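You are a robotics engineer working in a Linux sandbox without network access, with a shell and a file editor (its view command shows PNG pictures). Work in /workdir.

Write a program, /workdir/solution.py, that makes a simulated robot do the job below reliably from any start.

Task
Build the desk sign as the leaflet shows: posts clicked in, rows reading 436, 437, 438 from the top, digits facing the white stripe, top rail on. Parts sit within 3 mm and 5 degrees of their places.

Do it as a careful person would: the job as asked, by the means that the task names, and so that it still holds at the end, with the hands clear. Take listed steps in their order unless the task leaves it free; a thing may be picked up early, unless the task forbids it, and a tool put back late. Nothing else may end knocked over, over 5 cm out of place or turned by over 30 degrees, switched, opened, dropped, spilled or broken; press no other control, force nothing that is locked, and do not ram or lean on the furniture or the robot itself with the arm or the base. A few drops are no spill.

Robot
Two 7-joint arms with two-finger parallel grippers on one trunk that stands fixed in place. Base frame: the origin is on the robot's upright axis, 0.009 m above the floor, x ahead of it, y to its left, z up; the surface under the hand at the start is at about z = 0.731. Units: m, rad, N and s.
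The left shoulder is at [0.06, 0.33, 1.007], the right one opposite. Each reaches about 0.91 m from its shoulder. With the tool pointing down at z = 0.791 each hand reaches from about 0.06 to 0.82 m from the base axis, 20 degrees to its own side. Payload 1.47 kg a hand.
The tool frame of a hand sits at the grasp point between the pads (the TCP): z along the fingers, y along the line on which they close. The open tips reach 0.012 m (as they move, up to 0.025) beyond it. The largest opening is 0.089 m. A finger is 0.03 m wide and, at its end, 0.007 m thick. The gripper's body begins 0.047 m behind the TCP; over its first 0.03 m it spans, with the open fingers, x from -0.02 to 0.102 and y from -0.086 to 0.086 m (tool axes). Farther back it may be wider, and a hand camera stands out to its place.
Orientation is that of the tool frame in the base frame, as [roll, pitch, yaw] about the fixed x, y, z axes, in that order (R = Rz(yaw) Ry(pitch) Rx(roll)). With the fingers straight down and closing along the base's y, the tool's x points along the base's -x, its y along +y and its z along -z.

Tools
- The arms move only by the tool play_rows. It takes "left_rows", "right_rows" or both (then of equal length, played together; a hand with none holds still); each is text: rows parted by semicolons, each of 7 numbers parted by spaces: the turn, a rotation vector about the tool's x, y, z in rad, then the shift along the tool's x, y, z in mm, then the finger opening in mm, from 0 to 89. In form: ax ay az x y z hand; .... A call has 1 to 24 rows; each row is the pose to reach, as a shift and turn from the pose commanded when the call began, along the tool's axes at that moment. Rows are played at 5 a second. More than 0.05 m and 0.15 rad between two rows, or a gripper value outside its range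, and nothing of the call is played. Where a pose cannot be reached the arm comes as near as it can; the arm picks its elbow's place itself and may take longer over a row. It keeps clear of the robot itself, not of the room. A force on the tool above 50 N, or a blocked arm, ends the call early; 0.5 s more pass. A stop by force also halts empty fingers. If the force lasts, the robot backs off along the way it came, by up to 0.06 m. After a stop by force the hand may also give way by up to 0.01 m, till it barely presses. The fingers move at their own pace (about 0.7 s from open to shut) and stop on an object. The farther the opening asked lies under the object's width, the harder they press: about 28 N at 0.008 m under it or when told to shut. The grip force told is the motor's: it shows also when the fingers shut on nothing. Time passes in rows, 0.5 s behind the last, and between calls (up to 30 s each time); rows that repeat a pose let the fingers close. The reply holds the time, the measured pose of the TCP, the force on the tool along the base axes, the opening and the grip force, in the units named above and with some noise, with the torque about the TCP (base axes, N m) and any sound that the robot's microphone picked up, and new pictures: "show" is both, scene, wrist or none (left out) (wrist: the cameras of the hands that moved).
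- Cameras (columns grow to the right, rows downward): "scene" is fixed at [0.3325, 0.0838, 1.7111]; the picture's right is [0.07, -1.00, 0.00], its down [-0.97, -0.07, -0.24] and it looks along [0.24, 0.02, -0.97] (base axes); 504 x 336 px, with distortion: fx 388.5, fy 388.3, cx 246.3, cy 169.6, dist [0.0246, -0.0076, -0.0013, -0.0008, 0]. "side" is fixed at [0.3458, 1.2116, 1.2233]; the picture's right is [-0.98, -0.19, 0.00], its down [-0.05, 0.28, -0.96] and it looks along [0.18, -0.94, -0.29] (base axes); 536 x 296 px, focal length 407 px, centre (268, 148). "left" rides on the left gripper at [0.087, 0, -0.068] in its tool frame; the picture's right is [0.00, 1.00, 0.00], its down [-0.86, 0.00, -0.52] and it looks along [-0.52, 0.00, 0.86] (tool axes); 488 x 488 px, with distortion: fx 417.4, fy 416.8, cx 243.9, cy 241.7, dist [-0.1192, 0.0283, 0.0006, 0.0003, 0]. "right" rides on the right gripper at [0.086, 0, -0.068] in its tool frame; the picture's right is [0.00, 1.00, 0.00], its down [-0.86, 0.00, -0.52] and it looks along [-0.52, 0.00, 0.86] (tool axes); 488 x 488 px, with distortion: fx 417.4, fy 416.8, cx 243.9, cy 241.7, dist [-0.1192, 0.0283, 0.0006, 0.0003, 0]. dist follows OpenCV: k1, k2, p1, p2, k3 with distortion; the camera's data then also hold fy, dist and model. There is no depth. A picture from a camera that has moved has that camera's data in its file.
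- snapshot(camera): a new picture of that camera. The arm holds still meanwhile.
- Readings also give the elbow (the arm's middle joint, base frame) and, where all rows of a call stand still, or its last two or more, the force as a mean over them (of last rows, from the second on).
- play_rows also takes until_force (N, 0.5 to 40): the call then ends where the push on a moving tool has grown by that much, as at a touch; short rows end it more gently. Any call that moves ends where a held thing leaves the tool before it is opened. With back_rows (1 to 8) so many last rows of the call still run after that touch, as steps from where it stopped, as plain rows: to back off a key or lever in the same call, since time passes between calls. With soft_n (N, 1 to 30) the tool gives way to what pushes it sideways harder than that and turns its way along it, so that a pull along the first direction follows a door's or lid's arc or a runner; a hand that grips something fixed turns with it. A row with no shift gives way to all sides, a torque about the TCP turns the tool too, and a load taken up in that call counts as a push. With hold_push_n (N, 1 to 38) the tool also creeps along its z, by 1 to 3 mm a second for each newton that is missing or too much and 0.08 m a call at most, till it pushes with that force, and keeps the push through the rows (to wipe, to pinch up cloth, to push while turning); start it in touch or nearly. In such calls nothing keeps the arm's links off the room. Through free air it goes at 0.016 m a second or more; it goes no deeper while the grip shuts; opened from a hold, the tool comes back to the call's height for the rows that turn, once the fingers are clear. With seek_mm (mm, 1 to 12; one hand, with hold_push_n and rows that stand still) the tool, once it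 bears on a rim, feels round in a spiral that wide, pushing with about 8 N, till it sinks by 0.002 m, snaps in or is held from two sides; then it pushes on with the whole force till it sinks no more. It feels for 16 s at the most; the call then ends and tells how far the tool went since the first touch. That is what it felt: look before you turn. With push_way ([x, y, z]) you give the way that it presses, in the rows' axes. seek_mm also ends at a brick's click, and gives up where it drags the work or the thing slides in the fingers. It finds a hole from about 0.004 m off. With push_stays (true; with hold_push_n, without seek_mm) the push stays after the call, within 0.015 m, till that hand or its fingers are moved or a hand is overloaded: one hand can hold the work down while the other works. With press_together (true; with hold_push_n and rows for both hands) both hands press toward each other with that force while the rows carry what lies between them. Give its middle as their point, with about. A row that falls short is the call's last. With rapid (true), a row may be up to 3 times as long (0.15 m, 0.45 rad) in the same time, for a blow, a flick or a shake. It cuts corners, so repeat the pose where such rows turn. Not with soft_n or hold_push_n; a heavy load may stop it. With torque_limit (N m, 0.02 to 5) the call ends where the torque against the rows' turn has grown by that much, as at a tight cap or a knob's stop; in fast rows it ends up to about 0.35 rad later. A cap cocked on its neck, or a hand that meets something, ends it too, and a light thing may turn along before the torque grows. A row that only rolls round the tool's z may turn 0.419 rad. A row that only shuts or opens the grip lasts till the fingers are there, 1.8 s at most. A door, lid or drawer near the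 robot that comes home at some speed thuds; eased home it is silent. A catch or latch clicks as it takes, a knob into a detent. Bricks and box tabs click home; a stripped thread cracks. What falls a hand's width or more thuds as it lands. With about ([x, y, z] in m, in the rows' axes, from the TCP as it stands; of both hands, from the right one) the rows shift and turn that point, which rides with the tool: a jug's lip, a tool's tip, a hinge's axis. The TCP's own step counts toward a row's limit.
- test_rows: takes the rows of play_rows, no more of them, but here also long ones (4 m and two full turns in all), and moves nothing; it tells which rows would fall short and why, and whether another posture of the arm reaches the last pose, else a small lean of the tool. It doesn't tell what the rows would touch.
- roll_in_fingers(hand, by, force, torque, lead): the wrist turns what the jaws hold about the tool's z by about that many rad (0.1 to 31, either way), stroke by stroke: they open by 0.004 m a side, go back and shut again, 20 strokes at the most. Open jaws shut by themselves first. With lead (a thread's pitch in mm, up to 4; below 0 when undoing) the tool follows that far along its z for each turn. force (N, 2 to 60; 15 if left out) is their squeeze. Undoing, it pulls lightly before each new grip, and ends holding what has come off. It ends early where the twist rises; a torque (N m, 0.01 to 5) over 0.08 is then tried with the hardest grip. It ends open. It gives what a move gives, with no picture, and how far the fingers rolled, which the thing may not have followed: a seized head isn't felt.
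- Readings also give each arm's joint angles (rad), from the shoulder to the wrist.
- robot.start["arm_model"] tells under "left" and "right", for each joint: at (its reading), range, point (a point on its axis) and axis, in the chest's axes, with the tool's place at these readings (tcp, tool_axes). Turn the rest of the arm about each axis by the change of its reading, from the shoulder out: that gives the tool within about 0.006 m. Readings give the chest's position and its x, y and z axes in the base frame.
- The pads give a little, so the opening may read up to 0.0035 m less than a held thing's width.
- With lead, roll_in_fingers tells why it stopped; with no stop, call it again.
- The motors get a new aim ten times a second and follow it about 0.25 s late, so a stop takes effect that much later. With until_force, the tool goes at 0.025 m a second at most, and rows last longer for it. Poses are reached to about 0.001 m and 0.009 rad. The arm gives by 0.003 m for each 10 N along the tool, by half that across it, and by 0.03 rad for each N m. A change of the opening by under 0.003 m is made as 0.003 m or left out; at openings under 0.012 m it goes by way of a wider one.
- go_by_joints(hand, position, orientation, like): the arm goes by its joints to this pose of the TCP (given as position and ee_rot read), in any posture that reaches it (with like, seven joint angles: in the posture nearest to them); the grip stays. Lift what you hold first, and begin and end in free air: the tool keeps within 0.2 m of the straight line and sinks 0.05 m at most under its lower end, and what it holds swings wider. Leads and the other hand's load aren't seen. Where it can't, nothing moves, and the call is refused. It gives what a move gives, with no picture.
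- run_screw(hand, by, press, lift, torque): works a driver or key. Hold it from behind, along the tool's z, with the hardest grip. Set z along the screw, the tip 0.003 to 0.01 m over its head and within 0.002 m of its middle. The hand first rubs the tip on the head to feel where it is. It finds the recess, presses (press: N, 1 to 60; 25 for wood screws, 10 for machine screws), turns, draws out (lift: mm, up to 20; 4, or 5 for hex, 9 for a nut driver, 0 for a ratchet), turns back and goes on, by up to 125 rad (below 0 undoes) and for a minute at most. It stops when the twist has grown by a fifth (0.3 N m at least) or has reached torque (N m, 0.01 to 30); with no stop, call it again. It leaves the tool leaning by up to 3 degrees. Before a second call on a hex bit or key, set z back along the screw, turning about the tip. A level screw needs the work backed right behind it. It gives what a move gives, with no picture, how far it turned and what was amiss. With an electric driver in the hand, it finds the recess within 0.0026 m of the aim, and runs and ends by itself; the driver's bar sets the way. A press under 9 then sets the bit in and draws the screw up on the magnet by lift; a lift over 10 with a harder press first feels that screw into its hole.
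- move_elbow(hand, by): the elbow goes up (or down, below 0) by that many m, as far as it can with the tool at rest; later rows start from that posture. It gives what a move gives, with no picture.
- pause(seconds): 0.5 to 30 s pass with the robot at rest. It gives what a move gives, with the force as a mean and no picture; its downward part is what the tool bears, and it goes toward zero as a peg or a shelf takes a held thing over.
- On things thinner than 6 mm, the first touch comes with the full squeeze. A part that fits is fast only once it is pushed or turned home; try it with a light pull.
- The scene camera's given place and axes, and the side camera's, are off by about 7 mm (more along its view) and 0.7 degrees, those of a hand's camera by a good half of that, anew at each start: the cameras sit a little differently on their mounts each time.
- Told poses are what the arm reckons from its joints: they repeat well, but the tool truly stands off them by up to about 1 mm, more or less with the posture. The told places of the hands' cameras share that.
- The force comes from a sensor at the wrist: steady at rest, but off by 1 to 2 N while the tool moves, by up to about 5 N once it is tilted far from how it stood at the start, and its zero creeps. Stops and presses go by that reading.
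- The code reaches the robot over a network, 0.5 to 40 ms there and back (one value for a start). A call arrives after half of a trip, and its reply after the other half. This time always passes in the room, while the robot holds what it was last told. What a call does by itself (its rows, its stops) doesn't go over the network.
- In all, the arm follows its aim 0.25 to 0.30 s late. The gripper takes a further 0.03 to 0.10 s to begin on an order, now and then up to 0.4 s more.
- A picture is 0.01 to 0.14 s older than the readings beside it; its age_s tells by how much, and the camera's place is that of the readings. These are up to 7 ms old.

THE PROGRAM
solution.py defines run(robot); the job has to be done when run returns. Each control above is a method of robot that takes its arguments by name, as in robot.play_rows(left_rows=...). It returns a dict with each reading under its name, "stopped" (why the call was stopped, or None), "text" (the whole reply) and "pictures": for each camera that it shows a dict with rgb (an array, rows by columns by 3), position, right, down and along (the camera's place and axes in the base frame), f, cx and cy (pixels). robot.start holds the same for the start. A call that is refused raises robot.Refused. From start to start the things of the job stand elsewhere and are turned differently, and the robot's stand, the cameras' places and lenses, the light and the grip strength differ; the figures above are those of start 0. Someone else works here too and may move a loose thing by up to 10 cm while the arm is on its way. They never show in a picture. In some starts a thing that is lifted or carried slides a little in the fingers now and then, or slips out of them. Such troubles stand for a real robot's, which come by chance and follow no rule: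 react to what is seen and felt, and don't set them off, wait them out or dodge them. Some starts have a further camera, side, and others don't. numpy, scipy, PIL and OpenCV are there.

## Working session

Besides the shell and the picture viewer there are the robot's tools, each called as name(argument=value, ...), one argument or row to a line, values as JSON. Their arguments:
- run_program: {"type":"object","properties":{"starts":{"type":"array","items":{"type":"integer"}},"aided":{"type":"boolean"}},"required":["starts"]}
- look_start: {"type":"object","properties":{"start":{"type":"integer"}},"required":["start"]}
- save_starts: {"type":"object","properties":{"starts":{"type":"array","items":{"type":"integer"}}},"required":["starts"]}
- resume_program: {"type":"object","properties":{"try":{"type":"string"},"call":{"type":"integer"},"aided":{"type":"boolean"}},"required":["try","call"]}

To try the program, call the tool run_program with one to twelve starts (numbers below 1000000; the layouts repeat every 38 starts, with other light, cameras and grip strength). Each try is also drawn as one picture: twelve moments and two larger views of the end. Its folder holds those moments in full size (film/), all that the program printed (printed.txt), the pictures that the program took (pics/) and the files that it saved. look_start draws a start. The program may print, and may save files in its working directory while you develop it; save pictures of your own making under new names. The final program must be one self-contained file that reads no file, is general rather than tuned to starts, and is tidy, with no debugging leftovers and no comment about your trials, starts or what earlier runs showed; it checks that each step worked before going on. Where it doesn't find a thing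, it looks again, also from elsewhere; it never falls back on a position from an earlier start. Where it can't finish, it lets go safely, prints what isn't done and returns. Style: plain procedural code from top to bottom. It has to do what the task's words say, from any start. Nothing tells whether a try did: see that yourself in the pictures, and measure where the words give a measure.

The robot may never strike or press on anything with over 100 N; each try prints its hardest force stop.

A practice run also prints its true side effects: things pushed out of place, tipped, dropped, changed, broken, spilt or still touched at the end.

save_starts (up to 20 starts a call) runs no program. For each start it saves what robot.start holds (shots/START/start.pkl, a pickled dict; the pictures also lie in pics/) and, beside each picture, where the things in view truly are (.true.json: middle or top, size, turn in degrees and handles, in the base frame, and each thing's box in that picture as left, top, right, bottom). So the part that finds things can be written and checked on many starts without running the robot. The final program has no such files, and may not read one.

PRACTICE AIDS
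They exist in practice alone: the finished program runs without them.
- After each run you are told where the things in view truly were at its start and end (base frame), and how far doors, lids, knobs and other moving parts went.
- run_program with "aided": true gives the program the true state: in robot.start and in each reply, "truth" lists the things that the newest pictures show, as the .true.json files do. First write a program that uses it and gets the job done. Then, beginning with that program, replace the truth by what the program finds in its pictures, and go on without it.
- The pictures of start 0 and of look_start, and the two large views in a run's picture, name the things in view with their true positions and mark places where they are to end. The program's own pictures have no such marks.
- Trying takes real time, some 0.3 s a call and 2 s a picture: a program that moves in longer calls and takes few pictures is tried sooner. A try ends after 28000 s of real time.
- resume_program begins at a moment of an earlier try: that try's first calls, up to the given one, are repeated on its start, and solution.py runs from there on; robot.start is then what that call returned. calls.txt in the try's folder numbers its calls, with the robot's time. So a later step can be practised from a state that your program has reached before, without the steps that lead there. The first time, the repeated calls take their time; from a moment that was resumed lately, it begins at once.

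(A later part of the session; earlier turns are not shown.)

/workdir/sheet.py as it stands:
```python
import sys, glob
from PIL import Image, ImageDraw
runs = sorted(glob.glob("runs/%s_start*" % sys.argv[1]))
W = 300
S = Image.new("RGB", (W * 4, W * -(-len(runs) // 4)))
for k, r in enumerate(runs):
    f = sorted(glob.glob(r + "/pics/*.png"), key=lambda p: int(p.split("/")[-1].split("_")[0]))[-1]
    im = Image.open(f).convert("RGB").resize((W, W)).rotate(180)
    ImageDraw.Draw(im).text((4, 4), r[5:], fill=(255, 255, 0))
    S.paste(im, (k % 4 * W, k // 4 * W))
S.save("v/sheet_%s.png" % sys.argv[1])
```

View /workdir/v/sheet_035.png

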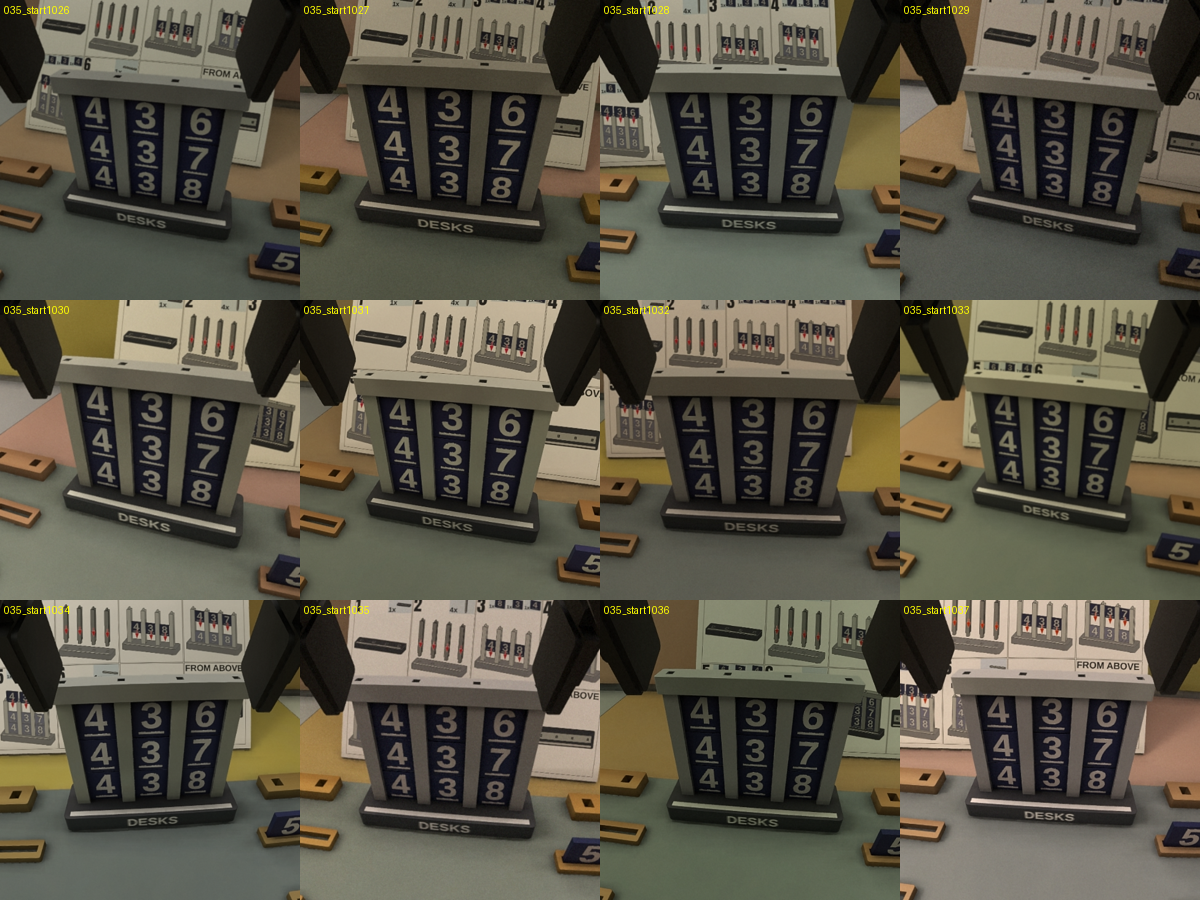

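run_program(
  starts=[1038,1039,2718,31415,57721,100003,223607,314159,466920,602214,777001,999331],
)

```text
start 1038: the program ran to its end; ended at 981 s after 442 calls; force stops 0; side effects: none; picture: runs/036_start1038/film.png
truly, at the start (base frame, m): number four tile middle [0.487, 0.254, 0.768], turned -84.0 degrees; number three tile middle [0.557, 0.323, 0.768], turned -84.0 degrees; number eight tile middle [0.532, -0.164, 0.768], turned -84.0 degrees; number four tile middle [0.57, 0.201, 0.768], turned -84.0 degrees; number three tile middle [0.526, -0.103, 0.768], turned -84.0 degrees; number seven tile middle [0.608, -0.156, 0.768], turned -84.0 degrees; number four tile middle [0.615, -0.216, 0.768], turned -84.0 degrees; number three tile middle [0.494, 0.193, 0.768], turned -84.0 degrees; number six tile middle [0.563, 0.262, 0.768], turned -84.0 degrees; sign top rail middle [0.467, 0.034, 0.753], turned 104.0 degrees; grooved post middle [0.637, 0.296, 0.824], turned -84.0 degrees; grooved post middle [0.643, 0.234, 0.824], turned -84.0 degrees; grooved post middle [0.681, -0.111, 0.824], turned -84.0 degrees; grooved post middle [0.687, -0.174, 0.824], turned -84.0 degrees; number five tile middle [0.602, -0.095, 0.768], turned -84.0 degrees; sign parts board middle [0.581, 0.053, 0.75], turned -84.0 degrees
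truly, at the end (base frame, m): number four tile middle [0.637, 0.112, 0.834], turned -84.0 degrees; number three tile middle [0.643, 0.059, 0.876], turned -84.0 degrees; number eight tile middle [0.649, 0.007, 0.792], turned -84.0 degrees; number four tile middle [0.638, 0.112, 0.792], turned -84.0 degrees; number three tile middle [0.643, 0.06, 0.792], turned -84.0 degrees; number seven tile middle [0.649, 0.008, 0.834], turned -84.0 degrees; number four tile middle [0.637, 0.111, 0.876], turned -84.0 degrees; number three tile middle [0.643, 0.059, 0.834], turned -84.0 degrees; number six tile middle [0.649, 0.007, 0.876], turned -84.0 degrees; sign top rail middle [0.643, 0.059, 0.906], turned 96.0 degrees; grooved post middle [0.635, 0.138, 0.831], turned -84.0 degrees; grooved post middle [0.64, 0.085, 0.831], turned -84.0 degrees; grooved post middle [0.646, 0.033, 0.831], turned -82.0 degrees; grooved post middle [0.652, -0.019, 0.831], turned -83.0 degrees; purple cutting middle [0.538, -0.442, 0.79], turned 176.0 degrees; number two tile middle [0.481, 0.314, 0.768], turned -84.0 degrees
The sign is built.

start 1039: the program ran to its end; ended at 2487 s after 683 calls; force stops 0; side effects: sign tile on the floor; picture: runs/036_start1039/film.png
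truly, at the start (base frame, m): number four tile middle [0.556, 0.384, 0.768], turned -83.0 degrees; number three tile middle [0.62, 0.449, 0.768], turned -83.0 degrees; number eight tile middle [0.602, -0.003, 0.768], turned -83.0 degrees; number four tile middle [0.633, 0.337, 0.768], turned -83.0 degrees; number three tile middle [0.595, 0.053, 0.768], turned -83.0 degrees; number seven tile middle [0.673, 0.005, 0.768], turned -83.0 degrees; number four tile middle [0.68, -0.051, 0.768], turned -83.0 degrees; number three tile middle [0.562, 0.328, 0.768], turned -83.0 degrees; number six tile middle [0.626, 0.393, 0.768], turned -83.0 degrees; sign top rail middle [0.523, 0.219, 0.754], turned 146.0 degrees; grooved post middle [0.694, 0.425, 0.819], turned -83.0 degrees; grooved post middle [0.701, 0.367, 0.819], turned -83.0 degrees; grooved post middle [0.739, 0.048, 0.819], turned -83.0 degrees; grooved post middle [0.746, -0.01, 0.819], turned -83.0 degrees; number two tile middle [0.549, 0.44, 0.768], turned -83.0 degrees; number five tile middle [0.666, 0.062, 0.768], turned -83.0 degrees
truly, at the end (base frame, m): number four tile middle [0.697, 0.254, 0.828], turned -83.0 degrees; number three tile middle [0.267, 0.035, 0.001], turned 20.0 degrees; number eight tile middle [0.709, 0.157, 0.789], turned -83.0 degrees; number four tile middle [0.697, 0.254, 0.789], turned -83.0 degrees; number three tile middle [0.702, 0.206, 0.828], turned -83.0 degrees; number seven tile middle [0.709, 0.157, 0.828], turned -83.0 degrees; number four tile middle [0.697, 0.254, 0.867], turned -83.0 degrees; number three tile middle [0.703, 0.205, 0.789], turned -83.0 degrees; number six tile middle [0.626, 0.393, 0.768], turned -83.0 degrees; sign top rail middle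 [0.523, 0.219, 0.754], turned 146.0 degrees; grooved post middle [0.694, 0.278, 0.826], turned -83.0 degrees; grooved post middle [0.7, 0.23, 0.826], turned -83.0 degrees; grooved post middle [0.706, 0.181, 0.826], turned -81.0 degrees; grooved post middle [0.711, 0.133, 0.826], turned -83.0 degrees; number two tile middle [0.549, 0.44, 0.768], turned -83.0 degrees; purple cutting middle [0.601, -0.298, 0.795], turned 177.0 degrees
the 3 of 436: it slipped out of the fingers
looking round: no place for the right camera
the 3 of 436: it is not to be seen
looking round: no free way for the left hand
the 3 of 436: it is not to be seen
Giving up: the 3 of 436 is not in.
Not done: the 3 of 436, the 6 of 436, the top rail.

start 2718: the program ran to its end; ended at 918 s after 426 calls; force stops 0; side effects: none; picture: runs/036_start2718/film.png
truly, at the start (base frame, m): number four tile middle [0.488, 0.23, 0.768], turned -88.0 degrees; number three tile middle [0.563, 0.294, 0.768], turned -88.0 degrees; number eight tile middle [0.502, -0.191, 0.768], turned -88.0 degrees; number four tile middle [0.567, 0.172, 0.768], turned -88.0 degrees; number three tile middle [0.5, -0.13, 0.768], turned -88.0 degrees; number seven tile middle [0.578, -0.188, 0.768], turned -88.0 degrees; number four tile middle [0.58, -0.249, 0.768], turned -88.0 degrees; number three tile middle [0.49, 0.169, 0.768], turned -88.0 degrees; number six tile middle [0.565, 0.233, 0.768], turned -88.0 degrees; sign top rail middle [0.478, 0.019, 0.755], turned -54.0 degrees; grooved post middle [0.641, 0.261, 0.823], turned -88.0 degrees; grooved post middle [0.643, 0.198, 0.823], turned -88.0 degrees; grooved post middle [0.654, -0.149, 0.823], turned -88.0 degrees; grooved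 post middle [0.656, -0.212, 0.823], turned -88.0 degrees; number two tile middle [0.486, 0.291, 0.768], turned -88.0 degrees; number five tile middle [0.576, -0.127, 0.768], turned -88.0 degrees
truly, at the end (base frame, m): number four tile middle [0.627, 0.076, 0.833], turned -88.0 degrees; number three tile middle [0.629, 0.024, 0.876], turned -88.0 degrees; number eight tile middle [0.631, -0.029, 0.791], turned -88.0 degrees; number four tile middle [0.627, 0.076, 0.791], turned -88.0 degrees; number three tile middle [0.629, 0.024, 0.833], turned -88.0 degrees; number seven tile middle [0.631, -0.029, 0.833], turned -88.0 degrees; number four tile middle [0.628, 0.076, 0.876], turned -88.0 degrees; number three tile middle [0.63, 0.024, 0.791], turned -88.0 degrees; number six tile middle [0.632, -0.029, 0.876], turned -88.0 degrees; sign top rail middle [0.63, 0.023, 0.906], turned -88.0 degrees; grooved post middle [0.627, 0.103, 0.831], turned -88.0 degrees; grooved post middle [0.629, 0.05, 0.831], turned -88.0 degrees; grooved post middle [0.63, -0.002, 0.831], turned -88.0 degrees; grooved post middle [0.632, -0.055, 0.831], turned -88.0 degrees; purple cutting middle [0.489, -0.468, 0.788], turned 172.0 degrees; number two tile middle [0.486, 0.291, 0.768], turned -88.0 degrees
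The sign is built.

start 31415: the program ran to its end; ended at 960 s after 435 calls; force stops 0; side effects: none; picture: runs/036_start31415/film.png
truly, at the start (base frame, m): number four tile middle [0.569, 0.222, 0.774], turned -95.0 degrees; number three tile middle [0.645, 0.273, 0.774], turned -95.0 degrees; number eight tile middle [0.535, -0.173, 0.774], turned -95.0 degrees; number four tile middle [0.636, 0.158, 0.774], turned -95.0 degrees; number three tile middle [0.54, -0.116, 0.774], turned -95.0 degrees; number seven tile middle [0.607, -0.18, 0.774], turned -95.0 degrees; number four tile middle [0.603, -0.237, 0.774], turned -95.0 degrees; number three tile middle [0.564, 0.164, 0.774], turned -95.0 degrees; number six tile middle [0.641, 0.215, 0.774], turned -95.0 degrees; sign top rail middle [0.542, -0.002, 0.762], turned -176.0 degrees; grooved post middle [0.715, 0.234, 0.826], turned -95.0 degrees; grooved post middle [0.71, 0.175, 0.826], turned -95.0 degrees; grooved post middle [0.682, -0.151, 0.826], turned -95.0 degrees; grooved post middle [0.677, -0.21, 0.826], turned -95.0 degrees; number two tile middle [0.573, 0.279, 0.774], turned -95.0 degrees; sign parts board middle [0.619, 0.018, 0.757], turned -95.0 degrees
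truly, at the end (base frame, m): number four tile middle [0.683, 0.062, 0.836], turned -95.0 degrees; number three tile middle [0.678, 0.014, 0.875], turned -94.0 degrees; number eight tile middle [0.674, -0.036, 0.796], turned -94.0 degrees; number four tile middle [0.683, 0.063, 0.796], turned -95.0 degrees; number three tile middle [0.678, 0.013, 0.836], turned -95.0 degrees; number seven tile middle [0.674, -0.036, 0.836], turned -95.0 degrees; number four tile middle [0.682, 0.063, 0.875], turned -95.0 degrees; number three tile middle [0.678, 0.013, 0.796], turned -95.0 degrees; number six tile middle [0.674, -0.036, 0.875], turned -95.0 degrees; sign top rail middle [0.678, 0.013, 0.904], turned -95.0 degrees; grooved post middle [0.685, 0.088, 0.833], turned -95.0 degrees; grooved post middle [0.68, 0.038, 0.833], turned -95.0 degrees; grooved post middle [0.676, -0.011, 0.833], turned -94.0 degrees; grooved post middle [0.672, -0.061, 0.833], turned 85.0 degrees; purple cutting middle [0.482, -0.459, 0.798], turned 165.0 degrees; green cutting middle [0.546, -0.465, 0.798], turned 85.0 degrees
The sign is built.

start 57721: the program ran to its end; ended at 1132 s after 492 calls; force stops 0; side effects: none; picture: runs/036_start57721/film.png
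truly, at the start (base frame, m): number four tile middle [0.513, 0.245, 0.775], turned -85.0 degrees; number three tile middle [0.586, 0.314, 0.775], turned -85.0 degrees; number eight tile middle [0.55, -0.183, 0.775], turned -85.0 degrees; number four tile middle [0.597, 0.19, 0.775], turned -85.0 degrees; number three tile middle [0.545, -0.121, 0.775], turned -85.0 degrees; number seven tile middle [0.628, -0.177, 0.775], turned -85.0 degrees; number four tile middle [0.634, -0.239, 0.775], turned -85.0 degrees; number three tile middle [0.518, 0.183, 0.775], turned -85.0 degrees; number six tile middle [0.591, 0.252, 0.775], turned -85.0 degrees; sign top rail middle [0.535, -0.02, 0.762], turned -28.0 degrees; grooved post middle [0.667, 0.285, 0.831], turned -85.0 degrees; grooved post middle [0.673, 0.221, 0.831], turned -85.0 degrees; grooved post middle [0.703, -0.132, 0.831], turned -85.0 degrees; grooved post middle [0.709, -0.197, 0.831], turned -85.0 degrees; number two tile middle [0.508, 0.307, 0.775], turned -85.0 degrees; number five tile middle [0.623, -0.114, 0.775], turned -85.0 degrees
truly, at the end (base frame, m): number four tile middle [0.664, 0.096, 0.841], turned -86.0 degrees; number three tile middle [0.669, 0.043, 0.884], turned -85.0 degrees; number eight tile middle [0.673, -0.01, 0.798], turned -85.0 degrees; number four tile middle [0.664, 0.097, 0.798], turned -85.0 degrees; number three tile middle [0.669, 0.042, 0.841], turned -85.0 degrees; number seven tile middle [0.674, -0.011, 0.841], turned -85.0 degrees; number four tile middle [0.665, 0.097, 0.884], turned -85.0 degrees; number three tile middle [0.669, 0.042, 0.798], turned -85.0 degrees; number six tile middle [0.673, -0.011, 0.884], turned -84.0 degrees; sign top rail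 middle [0.669, 0.043, 0.915], turned 95.0 degrees; grooved post middle [0.662, 0.123, 0.839], turned -85.0 degrees; grooved post middle [0.667, 0.069, 0.839], turned -86.0 degrees; grooved post middle [0.671, 0.016, 0.839], turned -84.0 degrees; grooved post middle [0.676, -0.038, 0.839], turned -84.0 degrees; purple cutting middle [0.542, -0.458, 0.8], turned 175.0 degrees; number two tile middle [0.508, 0.307, 0.775], turned -85.0 degrees
the 4 of 436: it slipped out of the fingers
The sign is built.

start 100003: the program ran to its end; ended at 1376 s after 550 calls; force stops 0; side effects: none; picture: runs/036_start100003/film.png
truly, at the start (base frame, m): number four tile middle [0.546, 0.287, 0.769], turned -88.0 degrees; number three tile middle [0.616, 0.345, 0.769], turned -88.0 degrees; number eight tile middle [0.557, -0.102, 0.769], turned -88.0 degrees; number four tile middle [0.619, 0.232, 0.769], turned -88.0 degrees; number three tile middle [0.556, -0.046, 0.769], turned -88.0 degrees; number seven tile middle [0.628, -0.1, 0.769], turned -88.0 degrees; number four tile middle [0.63, -0.157, 0.769], turned -88.0 degrees; number three tile middle [0.548, 0.23, 0.769], turned -88.0 degrees; number six tile middle [0.617, 0.288, 0.769], turned -88.0 degrees; sign top rail middle [0.62, 0.415, 0.748], turned -167.0 degrees; grooved post middle [0.688, 0.315, 0.821], turned -88.0 degrees; grooved post middle [0.689, 0.256, 0.821], turned -88.0 degrees; grooved post middle [0.698, -0.065, 0.821], turned -88.0 degrees; grooved post middle [0.7, -0.123, 0.821], turned -88.0 degrees; number five tile middle [0.627, -0.044, 0.769], turned -88.0 degrees; sign parts board middle [0.618, 0.094, 0.752], turned -88.0 degrees
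truly, at the end (base frame, m): number four tile middle [0.675, 0.144, 0.83], turned -88.0 degrees; number three tile middle [0.676, 0.096, 0.869], turned -88.0 degrees; number eight tile middle [0.677, 0.047, 0.791], turned -88.0 degrees; number four tile middle [0.674, 0.144, 0.791], turned -88.0 degrees; number three tile middle [0.677, 0.095, 0.83], turned -88.0 degrees; number seven tile middle [0.678, 0.046, 0.83], turned -88.0 degrees; number four tile middle [0.674, 0.144, 0.869], turned -88.0 degrees; number three tile middle [0.676, 0.096, 0.791], turned -88.0 degrees; number six tile middle [0.677, 0.047, 0.869], turned -88.0 degrees; sign top rail middle [0.677, 0.095, 0.897], turned -88.0 degrees; grooved post middle [0.674, 0.168, 0.827], turned -88.0 degrees; grooved post middle [0.675, 0.12, 0.827], turned -88.0 degrees; grooved post middle [0.677, 0.071, 0.827], turned -88.0 degrees; grooved post middle [0.678, 0.023, 0.827], turned -89.0 degrees; purple cutting middle [0.531, -0.396, 0.795], turned 172.0 degrees; number two tile middle [0.545, 0.343, 0.769], turned -88.0 degrees
the 3 of 436: it slipped out of the fingers
the 6 of 436: it slipped out of the fingers
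The sign is built.

start 223607: the program ran to its end; ended at 969 s after 452 calls; force stops 0; side effects: none; picture: runs/036_start223607/film.png
truly, at the start (base frame, m): number four tile middle [0.543, 0.227, 0.776], turned -91.0 degrees; number three tile middle [0.613, 0.279, 0.776], turned -91.0 degrees; number eight tile middle [0.534, -0.145, 0.776], turned -91.0 degrees; number four tile middle [0.61, 0.171, 0.776], turned -91.0 degrees; number three tile middle [0.535, -0.091, 0.776], turned -91.0 degrees; number seven tile middle [0.602, -0.147, 0.776], turned -91.0 degrees; number four tile middle [0.6, -0.2, 0.776], turned -91.0 degrees; number three tile middle [0.542, 0.173, 0.776], turned -91.0 degrees; number six tile middle [0.611, 0.225, 0.776], turned -91.0 degrees; sign top rail middle [0.496, 0.008, 0.764], turned 8.0 degrees; grooved post middle [0.68, 0.246, 0.825], turned -91.0 degrees; grooved post middle [0.678, 0.191, 0.825], turned -91.0 degrees; grooved post middle [0.67, -0.116, 0.825], turned -91.0 degrees; grooved post middle [0.669, -0.171, 0.825], turned -91.0 degrees; number two tile middle [0.545, 0.28, 0.776], turned -91.0 degrees; sign parts board middle [0.602, 0.039, 0.76], turned -91.0 degrees
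truly, at the end (base frame, m): number four tile middle [0.659, 0.084, 0.834], turned -92.0 degrees; number three tile middle [0.658, 0.038, 0.871], turned -91.0 degrees; number eight tile middle [0.656, -0.009, 0.797], turned -91.0 degrees; number four tile middle [0.659, 0.084, 0.797], turned -91.0 degrees; number three tile middle [0.657, 0.038, 0.797], turned -92.0 degrees; number seven tile middle [0.656, -0.008, 0.834], turned -91.0 degrees; number four tile middle [0.659, 0.084, 0.871], turned -91.0 degrees; number three tile middle [0.658, 0.038, 0.834], turned -92.0 degrees; number six tile middle [0.656, -0.008, 0.871], turned -91.0 degrees; sign top rail middle [0.658, 0.038, 0.898], turned -91.0 degrees; grooved post middle [0.659, 0.108, 0.832], turned -92.0 degrees; grooved post middle [0.658, 0.061, 0.832], turned -92.0 degrees; grooved post middle [0.657, 0.015, 0.832], turned -91.0 degrees; grooved post middle [0.656, -0.032, 0.832], turned -91.0 degrees; purple cutting middle [0.49, -0.445, 0.803], turned 169.0 degrees; green cutting middle [0.556, -0.447, 0.803], turned 89.0 degrees
The sign is built.

start 314159: the program ran to its end; ended at 1065 s after 454 calls; force stops 0; side effects: none; picture: runs/036_start314159/film.png
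truly, at the start (base frame, m): number four tile middle [0.556, 0.384, 0.768], turned -83.0 degrees; number three tile middle [0.62, 0.449, 0.768], turned -83.0 degrees; number eight tile middle [0.602, -0.003, 0.768], turned -83.0 degrees; number four tile middle [0.633, 0.337, 0.768], turned -83.0 degrees; number three tile middle [0.595, 0.053, 0.768], turned -83.0 degrees; number seven tile middle [0.673, 0.006, 0.768], turned -83.0 degrees; number four tile middle [0.68, -0.051, 0.768], turned -83.0 degrees; number three tile middle [0.562, 0.328, 0.768], turned -83.0 degrees; number six tile middle [0.626, 0.393, 0.768], turned -83.0 degrees; sign top rail middle [0.523, 0.219, 0.754], turned 146.0 degrees; grooved post middle [0.694, 0.426, 0.819], turned -83.0 degrees; grooved post middle [0.701, 0.367, 0.819], turned -83.0 degrees; grooved post middle [0.739, 0.048, 0.819], turned -83.0 degrees; grooved post middle [0.746, -0.01, 0.819], turned -83.0 degrees; number two tile middle [0.549, 0.441, 0.768], turned -83.0 degrees; filler cap middle [0.609, -0.216, 0.747], turned 97.0 degrees
truly, at the end (base frame, m): number four tile middle [0.697, 0.254, 0.828], turned -83.0 degrees; number three tile middle [0.703, 0.205, 0.867], turned -83.0 degrees; number eight tile middle [0.708, 0.157, 0.789], turned -83.0 degrees; number four tile middle [0.697, 0.254, 0.789], turned -83.0 degrees; number three tile middle [0.703, 0.206, 0.789], turned -83.0 degrees; number seven tile middle [0.709, 0.157, 0.828], turned -84.0 degrees; number four tile middle [0.698, 0.254, 0.867], turned -83.0 degrees; number three tile middle [0.703, 0.206, 0.828], turned -83.0 degrees; number six tile middle [0.708, 0.157, 0.867], turned -83.0 degrees; sign top rail middle [0.703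, 0.206, 0.896], turned 97.0 degrees; grooved post middle [0.694, 0.278, 0.826], turned -83.0 degrees; grooved post middle [0.7, 0.23, 0.826], turned -83.0 degrees; grooved post middle [0.706, 0.181, 0.826], turned -82.0 degrees; grooved post middle [0.712, 0.133, 0.826], turned -83.0 degrees; number two tile middle [0.549, 0.441, 0.768], turned -83.0 degrees; purple cutting middle [0.601, -0.298, 0.795], turned 177.0 degrees
The sign is built.

start 466920: the program ran to its end; ended at 1300 s after 515 calls; force stops 0; side effects: none; picture: runs/036_start466920/film.png
truly, at the start (base frame, m): number four tile middle [0.471, 0.366, 0.771], turned -85.0 degrees; number three tile middle [0.543, 0.434, 0.771], turned -85.0 degrees; number eight tile middle [0.504, -0.056, 0.771], turned -85.0 degrees; number four tile middle [0.553, 0.311, 0.771], turned -85.0 degrees; number three tile middle [0.499, 0.005, 0.771], turned -85.0 degrees; number seven tile middle [0.581, -0.05, 0.771], turned -85.0 degrees; number four tile middle [0.586, -0.111, 0.771], turned -85.0 degrees; number three tile middle [0.476, 0.305, 0.771], turned -85.0 degrees; number six tile middle [0.548, 0.373, 0.771], turned -85.0 degrees; sign top rail middle [0.437, 0.235, 0.756], turned -78.0 degrees; grooved post middle [0.623, 0.405, 0.827], turned -85.0 degrees; grooved post middle [0.628, 0.342, 0.827], turned -85.0 degrees; grooved post middle [0.656, -0.007, 0.827], turned -85.0 degrees; grooved post middle [0.661, -0.07, 0.827], turned -85.0 degrees; number five tile middle [0.577, 0.011, 0.771], turned -85.0 degrees; filler cap middle [0.507, -0.252, 0.749], turned 95.0 degrees
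truly, at the end (base frame, m): number four tile middle [0.619, 0.219, 0.837], turned -85.0 degrees; number three tile middle [0.622, 0.166, 0.879], turned -85.0 degrees; number eight tile middle [0.626, 0.114, 0.795], turned -85.0 degrees; number four tile middle [0.618, 0.219, 0.795], turned -86.0 degrees; number three tile middle [0.623, 0.166, 0.837], turned -85.0 degrees; number seven tile middle [0.626, 0.114, 0.837], turned -85.0 degrees; number four tile middle [0.618, 0.219, 0.879], turned -85.0 degrees; number three tile middle [0.622, 0.166, 0.795], turned -85.0 degrees; number six tile middle [0.627, 0.113, 0.879], turned -86.0 degrees; sign top rail middle [0.623, 0.166, 0.91], turned -85.0 degrees; grooved post middle [0.616, 0.245, 0.834], turned -85.0 degrees; grooved post middle [0.621, 0.192, 0.834], turned -85.0 degrees; grooved post middle [0.625, 0.14, 0.834], turned -86.0 degrees; grooved post middle [0.629, 0.087, 0.834], turned -85.0 degrees; number two tile middle [0.466, 0.428, 0.771], turned -85.0 degrees; purple cutting middle [0.492, -0.333, 0.798], turned 175.0 degrees
the 6 of 436: it slipped out of the fingers
taking the left hand clear: the left hand was stopped on its way
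the top rail: it is not where it was
The sign is built.

start 602214: the program ran to its end; ended at 983 s after 455 calls; force stops 0; side effects: none; picture: runs/036_start602214/film.png
truly, at the start (base frame, m): number four tile middle [0.533, 0.247, 0.773], turned -90.0 degrees; number three tile middle [0.608, 0.307, 0.773], turned -90.0 degrees; number eight tile middle [0.534, -0.166, 0.773], turned -90.0 degrees; number four tile middle [0.608, 0.187, 0.773], turned -90.0 degrees; number three tile middle [0.534, -0.106, 0.773], turned -90.0 degrees; number seven tile middle [0.609, -0.166, 0.773], turned -90.0 degrees; number four tile middle [0.609, -0.226, 0.773], turned -90.0 degrees; number three tile middle [0.533, 0.187, 0.773], turned -90.0 degrees; number six tile middle [0.608, 0.247, 0.773], turned -90.0 degrees; sign top rail middle [0.504, 0.063, 0.76], turned -125.0 degrees; grooved post middle [0.683, 0.273, 0.827], turned -90.0 degrees; grooved post middle [0.684, 0.211, 0.827], turned -90.0 degrees; grooved post middle [0.684, -0.13, 0.827], turned -90.0 degrees; grooved post middle [0.685, -0.192, 0.827], turned -90.0 degrees; number two tile middle [0.533, 0.307, 0.773], turned -90.0 degrees; number five tile middle [0.609, -0.106, 0.773], turned -90.0 degrees
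truly, at the end (base frame, m): number four tile middle [0.666, 0.092, 0.837], turned -90.0 degrees; number three tile middle [0.666, 0.041, 0.878], turned -90.0 degrees; number eight tile middle [0.665, -0.011, 0.796], turned -90.0 degrees; number four tile middle [0.665, 0.092, 0.796], turned -90.0 degrees; number three tile middle [0.665, 0.04, 0.796], turned -90.0 degrees; number seven tile middle [0.666, -0.01, 0.837], turned -90.0 degrees; number four tile middle [0.666, 0.093, 0.878], turned -90.0 degrees; number three tile middle [0.666, 0.041, 0.837], turned -90.0 degrees; number six tile middle [0.665, -0.011, 0.878], turned -90.0 degrees; sign top rail middle [0.665, 0.04, 0.908], turned 90.0 degrees; grooved post middle [0.665, 0.118, 0.834], turned -90.0 degrees; grooved post middle [0.665, 0.067, 0.834], turned -90.0 degrees; grooved post middle [0.666, 0.015, 0.834], turned -90.0 degrees; grooved post middle [0.666, -0.037, 0.834], turned -90.0 degrees; purple cutting middle [0.505, -0.447, 0.797], turned 170.0 degrees; green cutting middle [0.571, -0.447, 0.797], turned 90.0 degrees
The sign is built.

start 777001: the program ran to its end; ended at 914 s after 439 calls; force stops 0; side effects: none; picture: runs/036_start777001/film.png
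truly, at the start (base frame, m): number four tile middle [0.543, 0.227, 0.776], turned -91.0 degrees; number three tile middle [0.613, 0.279, 0.776], turned -91.0 degrees; number eight tile middle [0.534, -0.145, 0.776], turned -91.0 degrees; number four tile middle [0.61, 0.171, 0.776], turned -91.0 degrees; number three tile middle [0.535, -0.091, 0.776], turned -91.0 degrees; number seven tile middle [0.602, -0.147, 0.776], turned -91.0 degrees; number four tile middle [0.6, -0.2, 0.776], turned -91.0 degrees; number three tile middle [0.542, 0.173, 0.776], turned -91.0 degrees; number six tile middle [0.611, 0.225, 0.776], turned -91.0 degrees; sign top rail middle [0.496, 0.008, 0.764], turned 8.0 degrees; grooved post middle [0.68, 0.246, 0.825], turned -91.0 degrees; grooved post middle [0.678, 0.191, 0.825], turned -91.0 degrees; grooved post middle [0.67, -0.116, 0.825], turned -91.0 degrees; grooved post middle [0.669, -0.171, 0.825], turned -91.0 degrees; number two tile middle [0.545, 0.28, 0.776], turned -91.0 degrees; number five tile middle [0.603, -0.093, 0.776], turned -91.0 degrees
truly, at the end (base frame, m): number four tile middle [0.659, 0.084, 0.834], turned -91.0 degrees; number three tile middle [0.658, 0.038, 0.871], turned -92.0 degrees; number eight tile middle [0.657, -0.008, 0.797], turned -91.0 degrees; number four tile middle [0.659, 0.084, 0.797], turned -91.0 degrees; number three tile middle [0.658, 0.038, 0.797], turned -92.0 degrees; number seven tile middle [0.657, -0.008, 0.834], turned -92.0 degrees; number four tile middle [0.659, 0.085, 0.871], turned -91.0 degrees; number three tile middle [0.657, 0.038, 0.834], turned -92.0 degrees; number six tile middle [0.657, -0.008, 0.871], turned -90.0 degrees; sign top rail middle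 [0.658, 0.038, 0.898], turned -91.0 degrees; grooved post middle [0.66, 0.108, 0.832], turned -91.0 degrees; grooved post middle [0.658, 0.061, 0.832], turned -92.0 degrees; grooved post middle [0.657, 0.015, 0.832], turned -91.0 degrees; grooved post middle [0.656, -0.032, 0.832], turned 90.0 degrees; purple cutting middle [0.49, -0.445, 0.803], turned 169.0 degrees; green cutting middle [0.556, -0.447, 0.803], turned 89.0 degrees
The sign is built.

start 999331: the program ran to its end; ended at 952 s after 456 calls; force stops 0; side effects: none; picture: runs/036_start999331/film.png
truly, at the start (base frame, m): number four tile middle [0.563, 0.264, 0.778], turned -94.0 degrees; number three tile middle [0.636, 0.314, 0.778], turned -94.0 degrees; number eight tile middle [0.537, -0.112, 0.778], turned -94.0 degrees; number four tile middle [0.628, 0.205, 0.778], turned -94.0 degrees; number three tile middle [0.541, -0.057, 0.778], turned -94.0 degrees; number seven tile middle [0.606, -0.117, 0.778], turned -94.0 degrees; number four tile middle [0.602, -0.171, 0.778], turned -94.0 degrees; number three tile middle [0.56, 0.21, 0.778], turned -94.0 degrees; number six tile middle [0.632, 0.26, 0.778], turned -94.0 degrees; sign top rail middle [0.528, 0.057, 0.767], turned 167.0 degrees; grooved post middle [0.702, 0.278, 0.828], turned -94.0 degrees; grooved post middle [0.698, 0.222, 0.828], turned -94.0 degrees; grooved post middle [0.677, -0.088, 0.828], turned -94.0 degrees; grooved post middle [0.673, -0.145, 0.828], turned -94.0 degrees; number two tile middle [0.567, 0.319, 0.778], turned -94.0 degrees; number five tile middle [0.61, -0.062, 0.778], turned -94.0 degrees
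truly, at the end (base frame, m): number four tile middle [0.674, 0.115, 0.837], turned -94.0 degrees; number three tile middle [0.671, 0.068, 0.874], turned -94.0 degrees; number eight tile middle [0.668, 0.021, 0.799], turned -94.0 degrees; number four tile middle [0.674, 0.115, 0.799], turned -94.0 degrees; number three tile middle [0.671, 0.068, 0.837], turned -94.0 degrees; number seven tile middle [0.668, 0.021, 0.837], turned -94.0 degrees; number four tile middle [0.674, 0.115, 0.874], turned -94.0 degrees; number three tile middle [0.671, 0.068, 0.799], turned -94.0 degrees; number six tile middle [0.668, 0.021, 0.874], turned -94.0 degrees; sign top rail middle [0.671, 0.068, 0.902], turned 86.0 degrees; grooved post middle [0.676, 0.139, 0.834], turned -94.0 degrees; grooved post middle [0.672, 0.092, 0.834], turned -94.0 degrees; grooved post middle [0.669, 0.045, 0.834], turned -94.0 degrees; grooved post middle [0.666, -0.003, 0.834], turned -94.0 degrees; purple cutting middle [0.486, -0.408, 0.802], turned 166.0 degrees; green cutting middle [0.549, -0.412, 0.802], turned 86.0 degrees
The sign is built.
```

```bash
cd /workdir && cmp solution.py final_v32.py && echo same; python sheet.py 036; sed -n 355,410p runs/036_start1039/calls.txt | tr '\n' ';'; echo; ls runs/036_start1039/film
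```

```text
same
355 875.5 s play_rows;356 878.1 s play_rows;357 883.9 s play_rows;358 884.0 s snapshot;359 884.0 s snapshot;360 889.3 s play_rows;361 889.4 s snapshot;362 889.4 s snapshot;363 896.1 s play_rows;364 897.1 s play_rows;365 900.3 s play_rows;366 900.3 s snapshot;367 900.3 s snapshot;368 907.1 s play_rows;369 910.7 s play_rows;370 912.2 s go_by_joints;371 916.9 s play_rows;372 921.5 s play_rows;373 922.4 s play_rows;374 922.4 s snapshot;375 924.9 s play_rows;376 927.1 s play_rows;377 928.1 s play_rows;378 929.9 s play_rows;379 931.3 s play_rows;380 933.5 s play_rows;381 938.4 s play_rows;382 943.0 s play_rows;383 948.6 s play_rows;384 953.6 s play_rows;385 953.6 s snapshot;386 958.6 s play_rows;387 963.2 s play_rows;388 967.8 s play_rows;389 972.4 s play_rows;390 972.4 s snapshot;391 976.5 s play_rows;392 976.5 s snapshot;393 981.5 s play_rows;394 981.5 s snapshot;395 986.6 s play_rows;396 991.2 s play_rows;397 991.2 s snapshot;398 1018.3 s play_rows;399 1022.9 s play_rows;400 1022.9 s snapshot;401 1024.2 s play_rows;402 1029.4 s play_rows;403 1029.4 s snapshot;404 1035.0 s play_rows;405 1039.8 s play_rows;406 1039.8 s snapshot;407 1070.6 s play_rows;408 1070.6 s snapshot;409 1073.1 s play_rows;410 1073.1 s snapshot;
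00_0s.png
01_49s.png
02_114s.png
03_229s.png
04_363s.png
05_566s.png
06_782s.png
07_1023s.png
08_1312s.png
09_1653s.png
10_2085s.png
11_2487s.png
```

View /workdir/v/sheet_036.png

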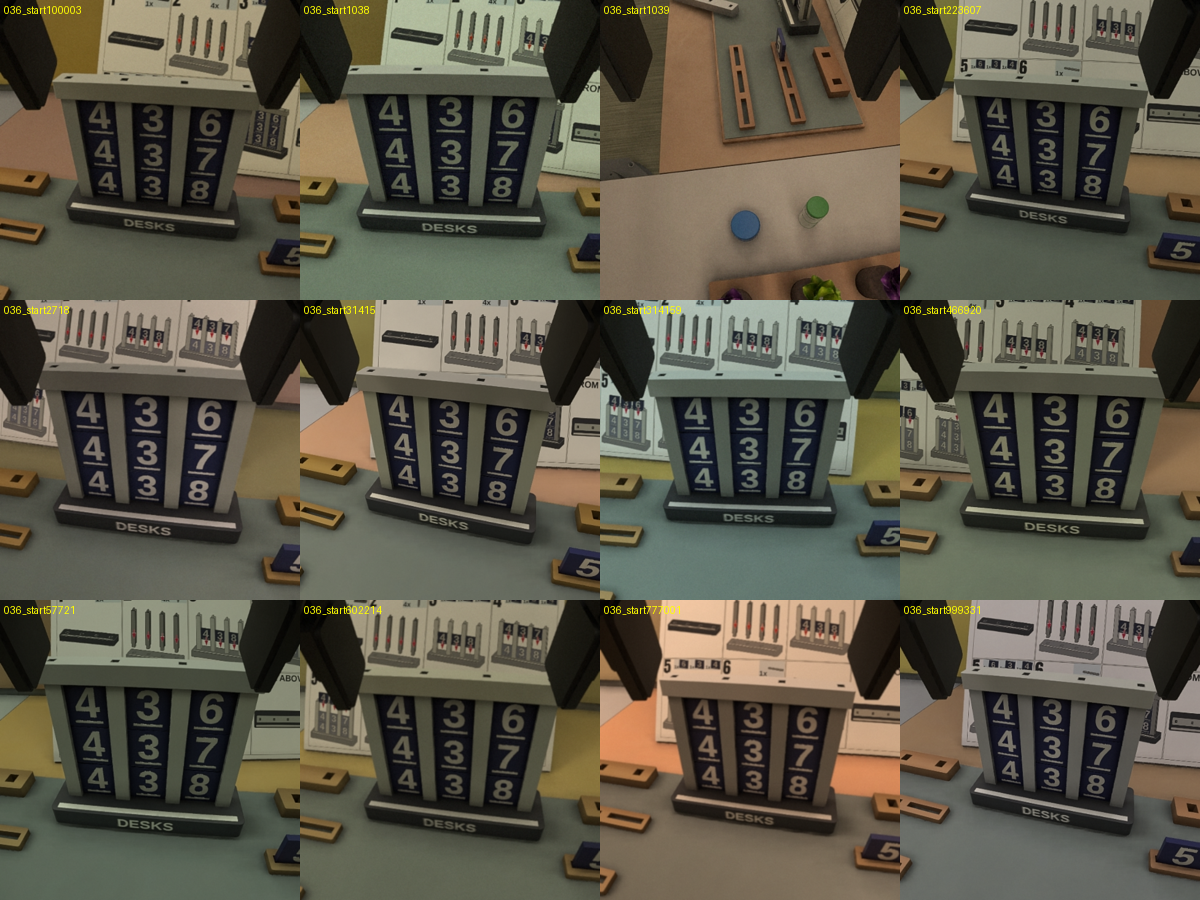

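```bash
cd /workdir; cmp solution.py final_v32.py && echo same; wc -l solution.py; ls; ls src; cat build.sh; ls -d */036_start1039 2>/dev/null; find . -maxdepth 3 -name "*1039*"
```

```text
same
1917 solution.py
base1.py
bench_measure.py
bench_search.py
bs.sh
build.sh
dev.py
e1.py
e10.py
e11.py
e12.py
e2.py
e3.py
e4.py
e5.py
e6.py
e7.py
e8.py
e9.py
ed.py
exp_survey.py
final_v31.py
final_v32.py
kin0.py
lg.sh
lib0.py
pics
poses.pkl
presslog.py
reach0.py
refs.pkl
runs
sheet.py
shots
show.py
show2.py
solution.py
src
src_v17
src_v25
src_v30
start0
stuck.pkl
stuck0.pkl
t1.py
t10.py
t11.py
t12.py
t13.py
t14.py
t15.py
t16.py
t17.py
t18.py
t19.py
t2.py
t20.py
t21.py
t22.py
t23.py
t23b.py
t24.py
t25.py
t26.py
t27.py
t28.py
t29.py
t3.py
t30.py
t31.py
t32.py
t33.py
t34.py
t4.py
t5.py
t6.py
t7.py
t8.py
t9.py
tidy.py
v
z_dev.py
z_drop.py
z_posts.py
z_res.py
z_res0.py
z_stress.py
a_head.py
b_robot.py
c_kit.py
d_cam.py
e_fit.py
f_search.py
g_find.py
h_read.py
i_plan.py
j_look.py
k_work.py
l_main.py
#!/bin/sh
cd /workdir
if [ "$1" = final ]; then cat src/[a-y]_*.py > solution.py; else cat src/[a-y]_*.py z_dev.py $1 > solution.py; fi
python -m pyflakes solution.py 2>/dev/null | grep -v redefinition; python -c "import ast;ast.parse(open('solution.py').read())"; wc -l solution.py
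runs/036_start1039
./runs/036_start1039
```

```bash
cd /workdir/runs/036_start1039; ls; cat printed.txt | cut -c1-220; sed -n 366,392p calls.txt | cut -c1-260; ls film; ls pics | wc -l
```

```text
calls.txt
film
film.png
pics
printed.txt
solution.py
the 3 of 436: it slipped out of the fingers
looking round: no place for the right camera
the 3 of 436: it is not to be seen
looking round: no free way for the left hand
the 3 of 436: it is not to be seen
Giving up: the 3 of 436 is not in.
Not done: the 3 of 436, the 6 of 436, the top rail.
366 900.3 s snapshot
367 900.3 s snapshot
368 907.1 s play_rows
369 910.7 s play_rows
370 912.2 s go_by_joints
371 916.9 s play_rows
372 921.5 s play_rows
373 922.4 s play_rows
374 922.4 s snapshot
375 924.9 s play_rows
376 927.1 s play_rows
377 928.1 s play_rows
378 929.9 s play_rows
379 931.3 s play_rows
380 933.5 s play_rows
381 938.4 s play_rows
382 943.0 s play_rows
383 948.6 s play_rows
384 953.6 s play_rows
385 953.6 s snapshot
386 958.6 s play_rows
387 963.2 s play_rows
388 967.8 s play_rows
389 972.4 s play_rows
390 972.4 s snapshot
391 976.5 s play_rows
392 976.5 s snapshot
00_0s.png
01_49s.png
02_114s.png
03_229s.png
04_363s.png
05_566s.png
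06_782s.png
07_1023s.png
08_1312s.png
09_1653s.png
10_2085s.png
11_2487s.png
396
```

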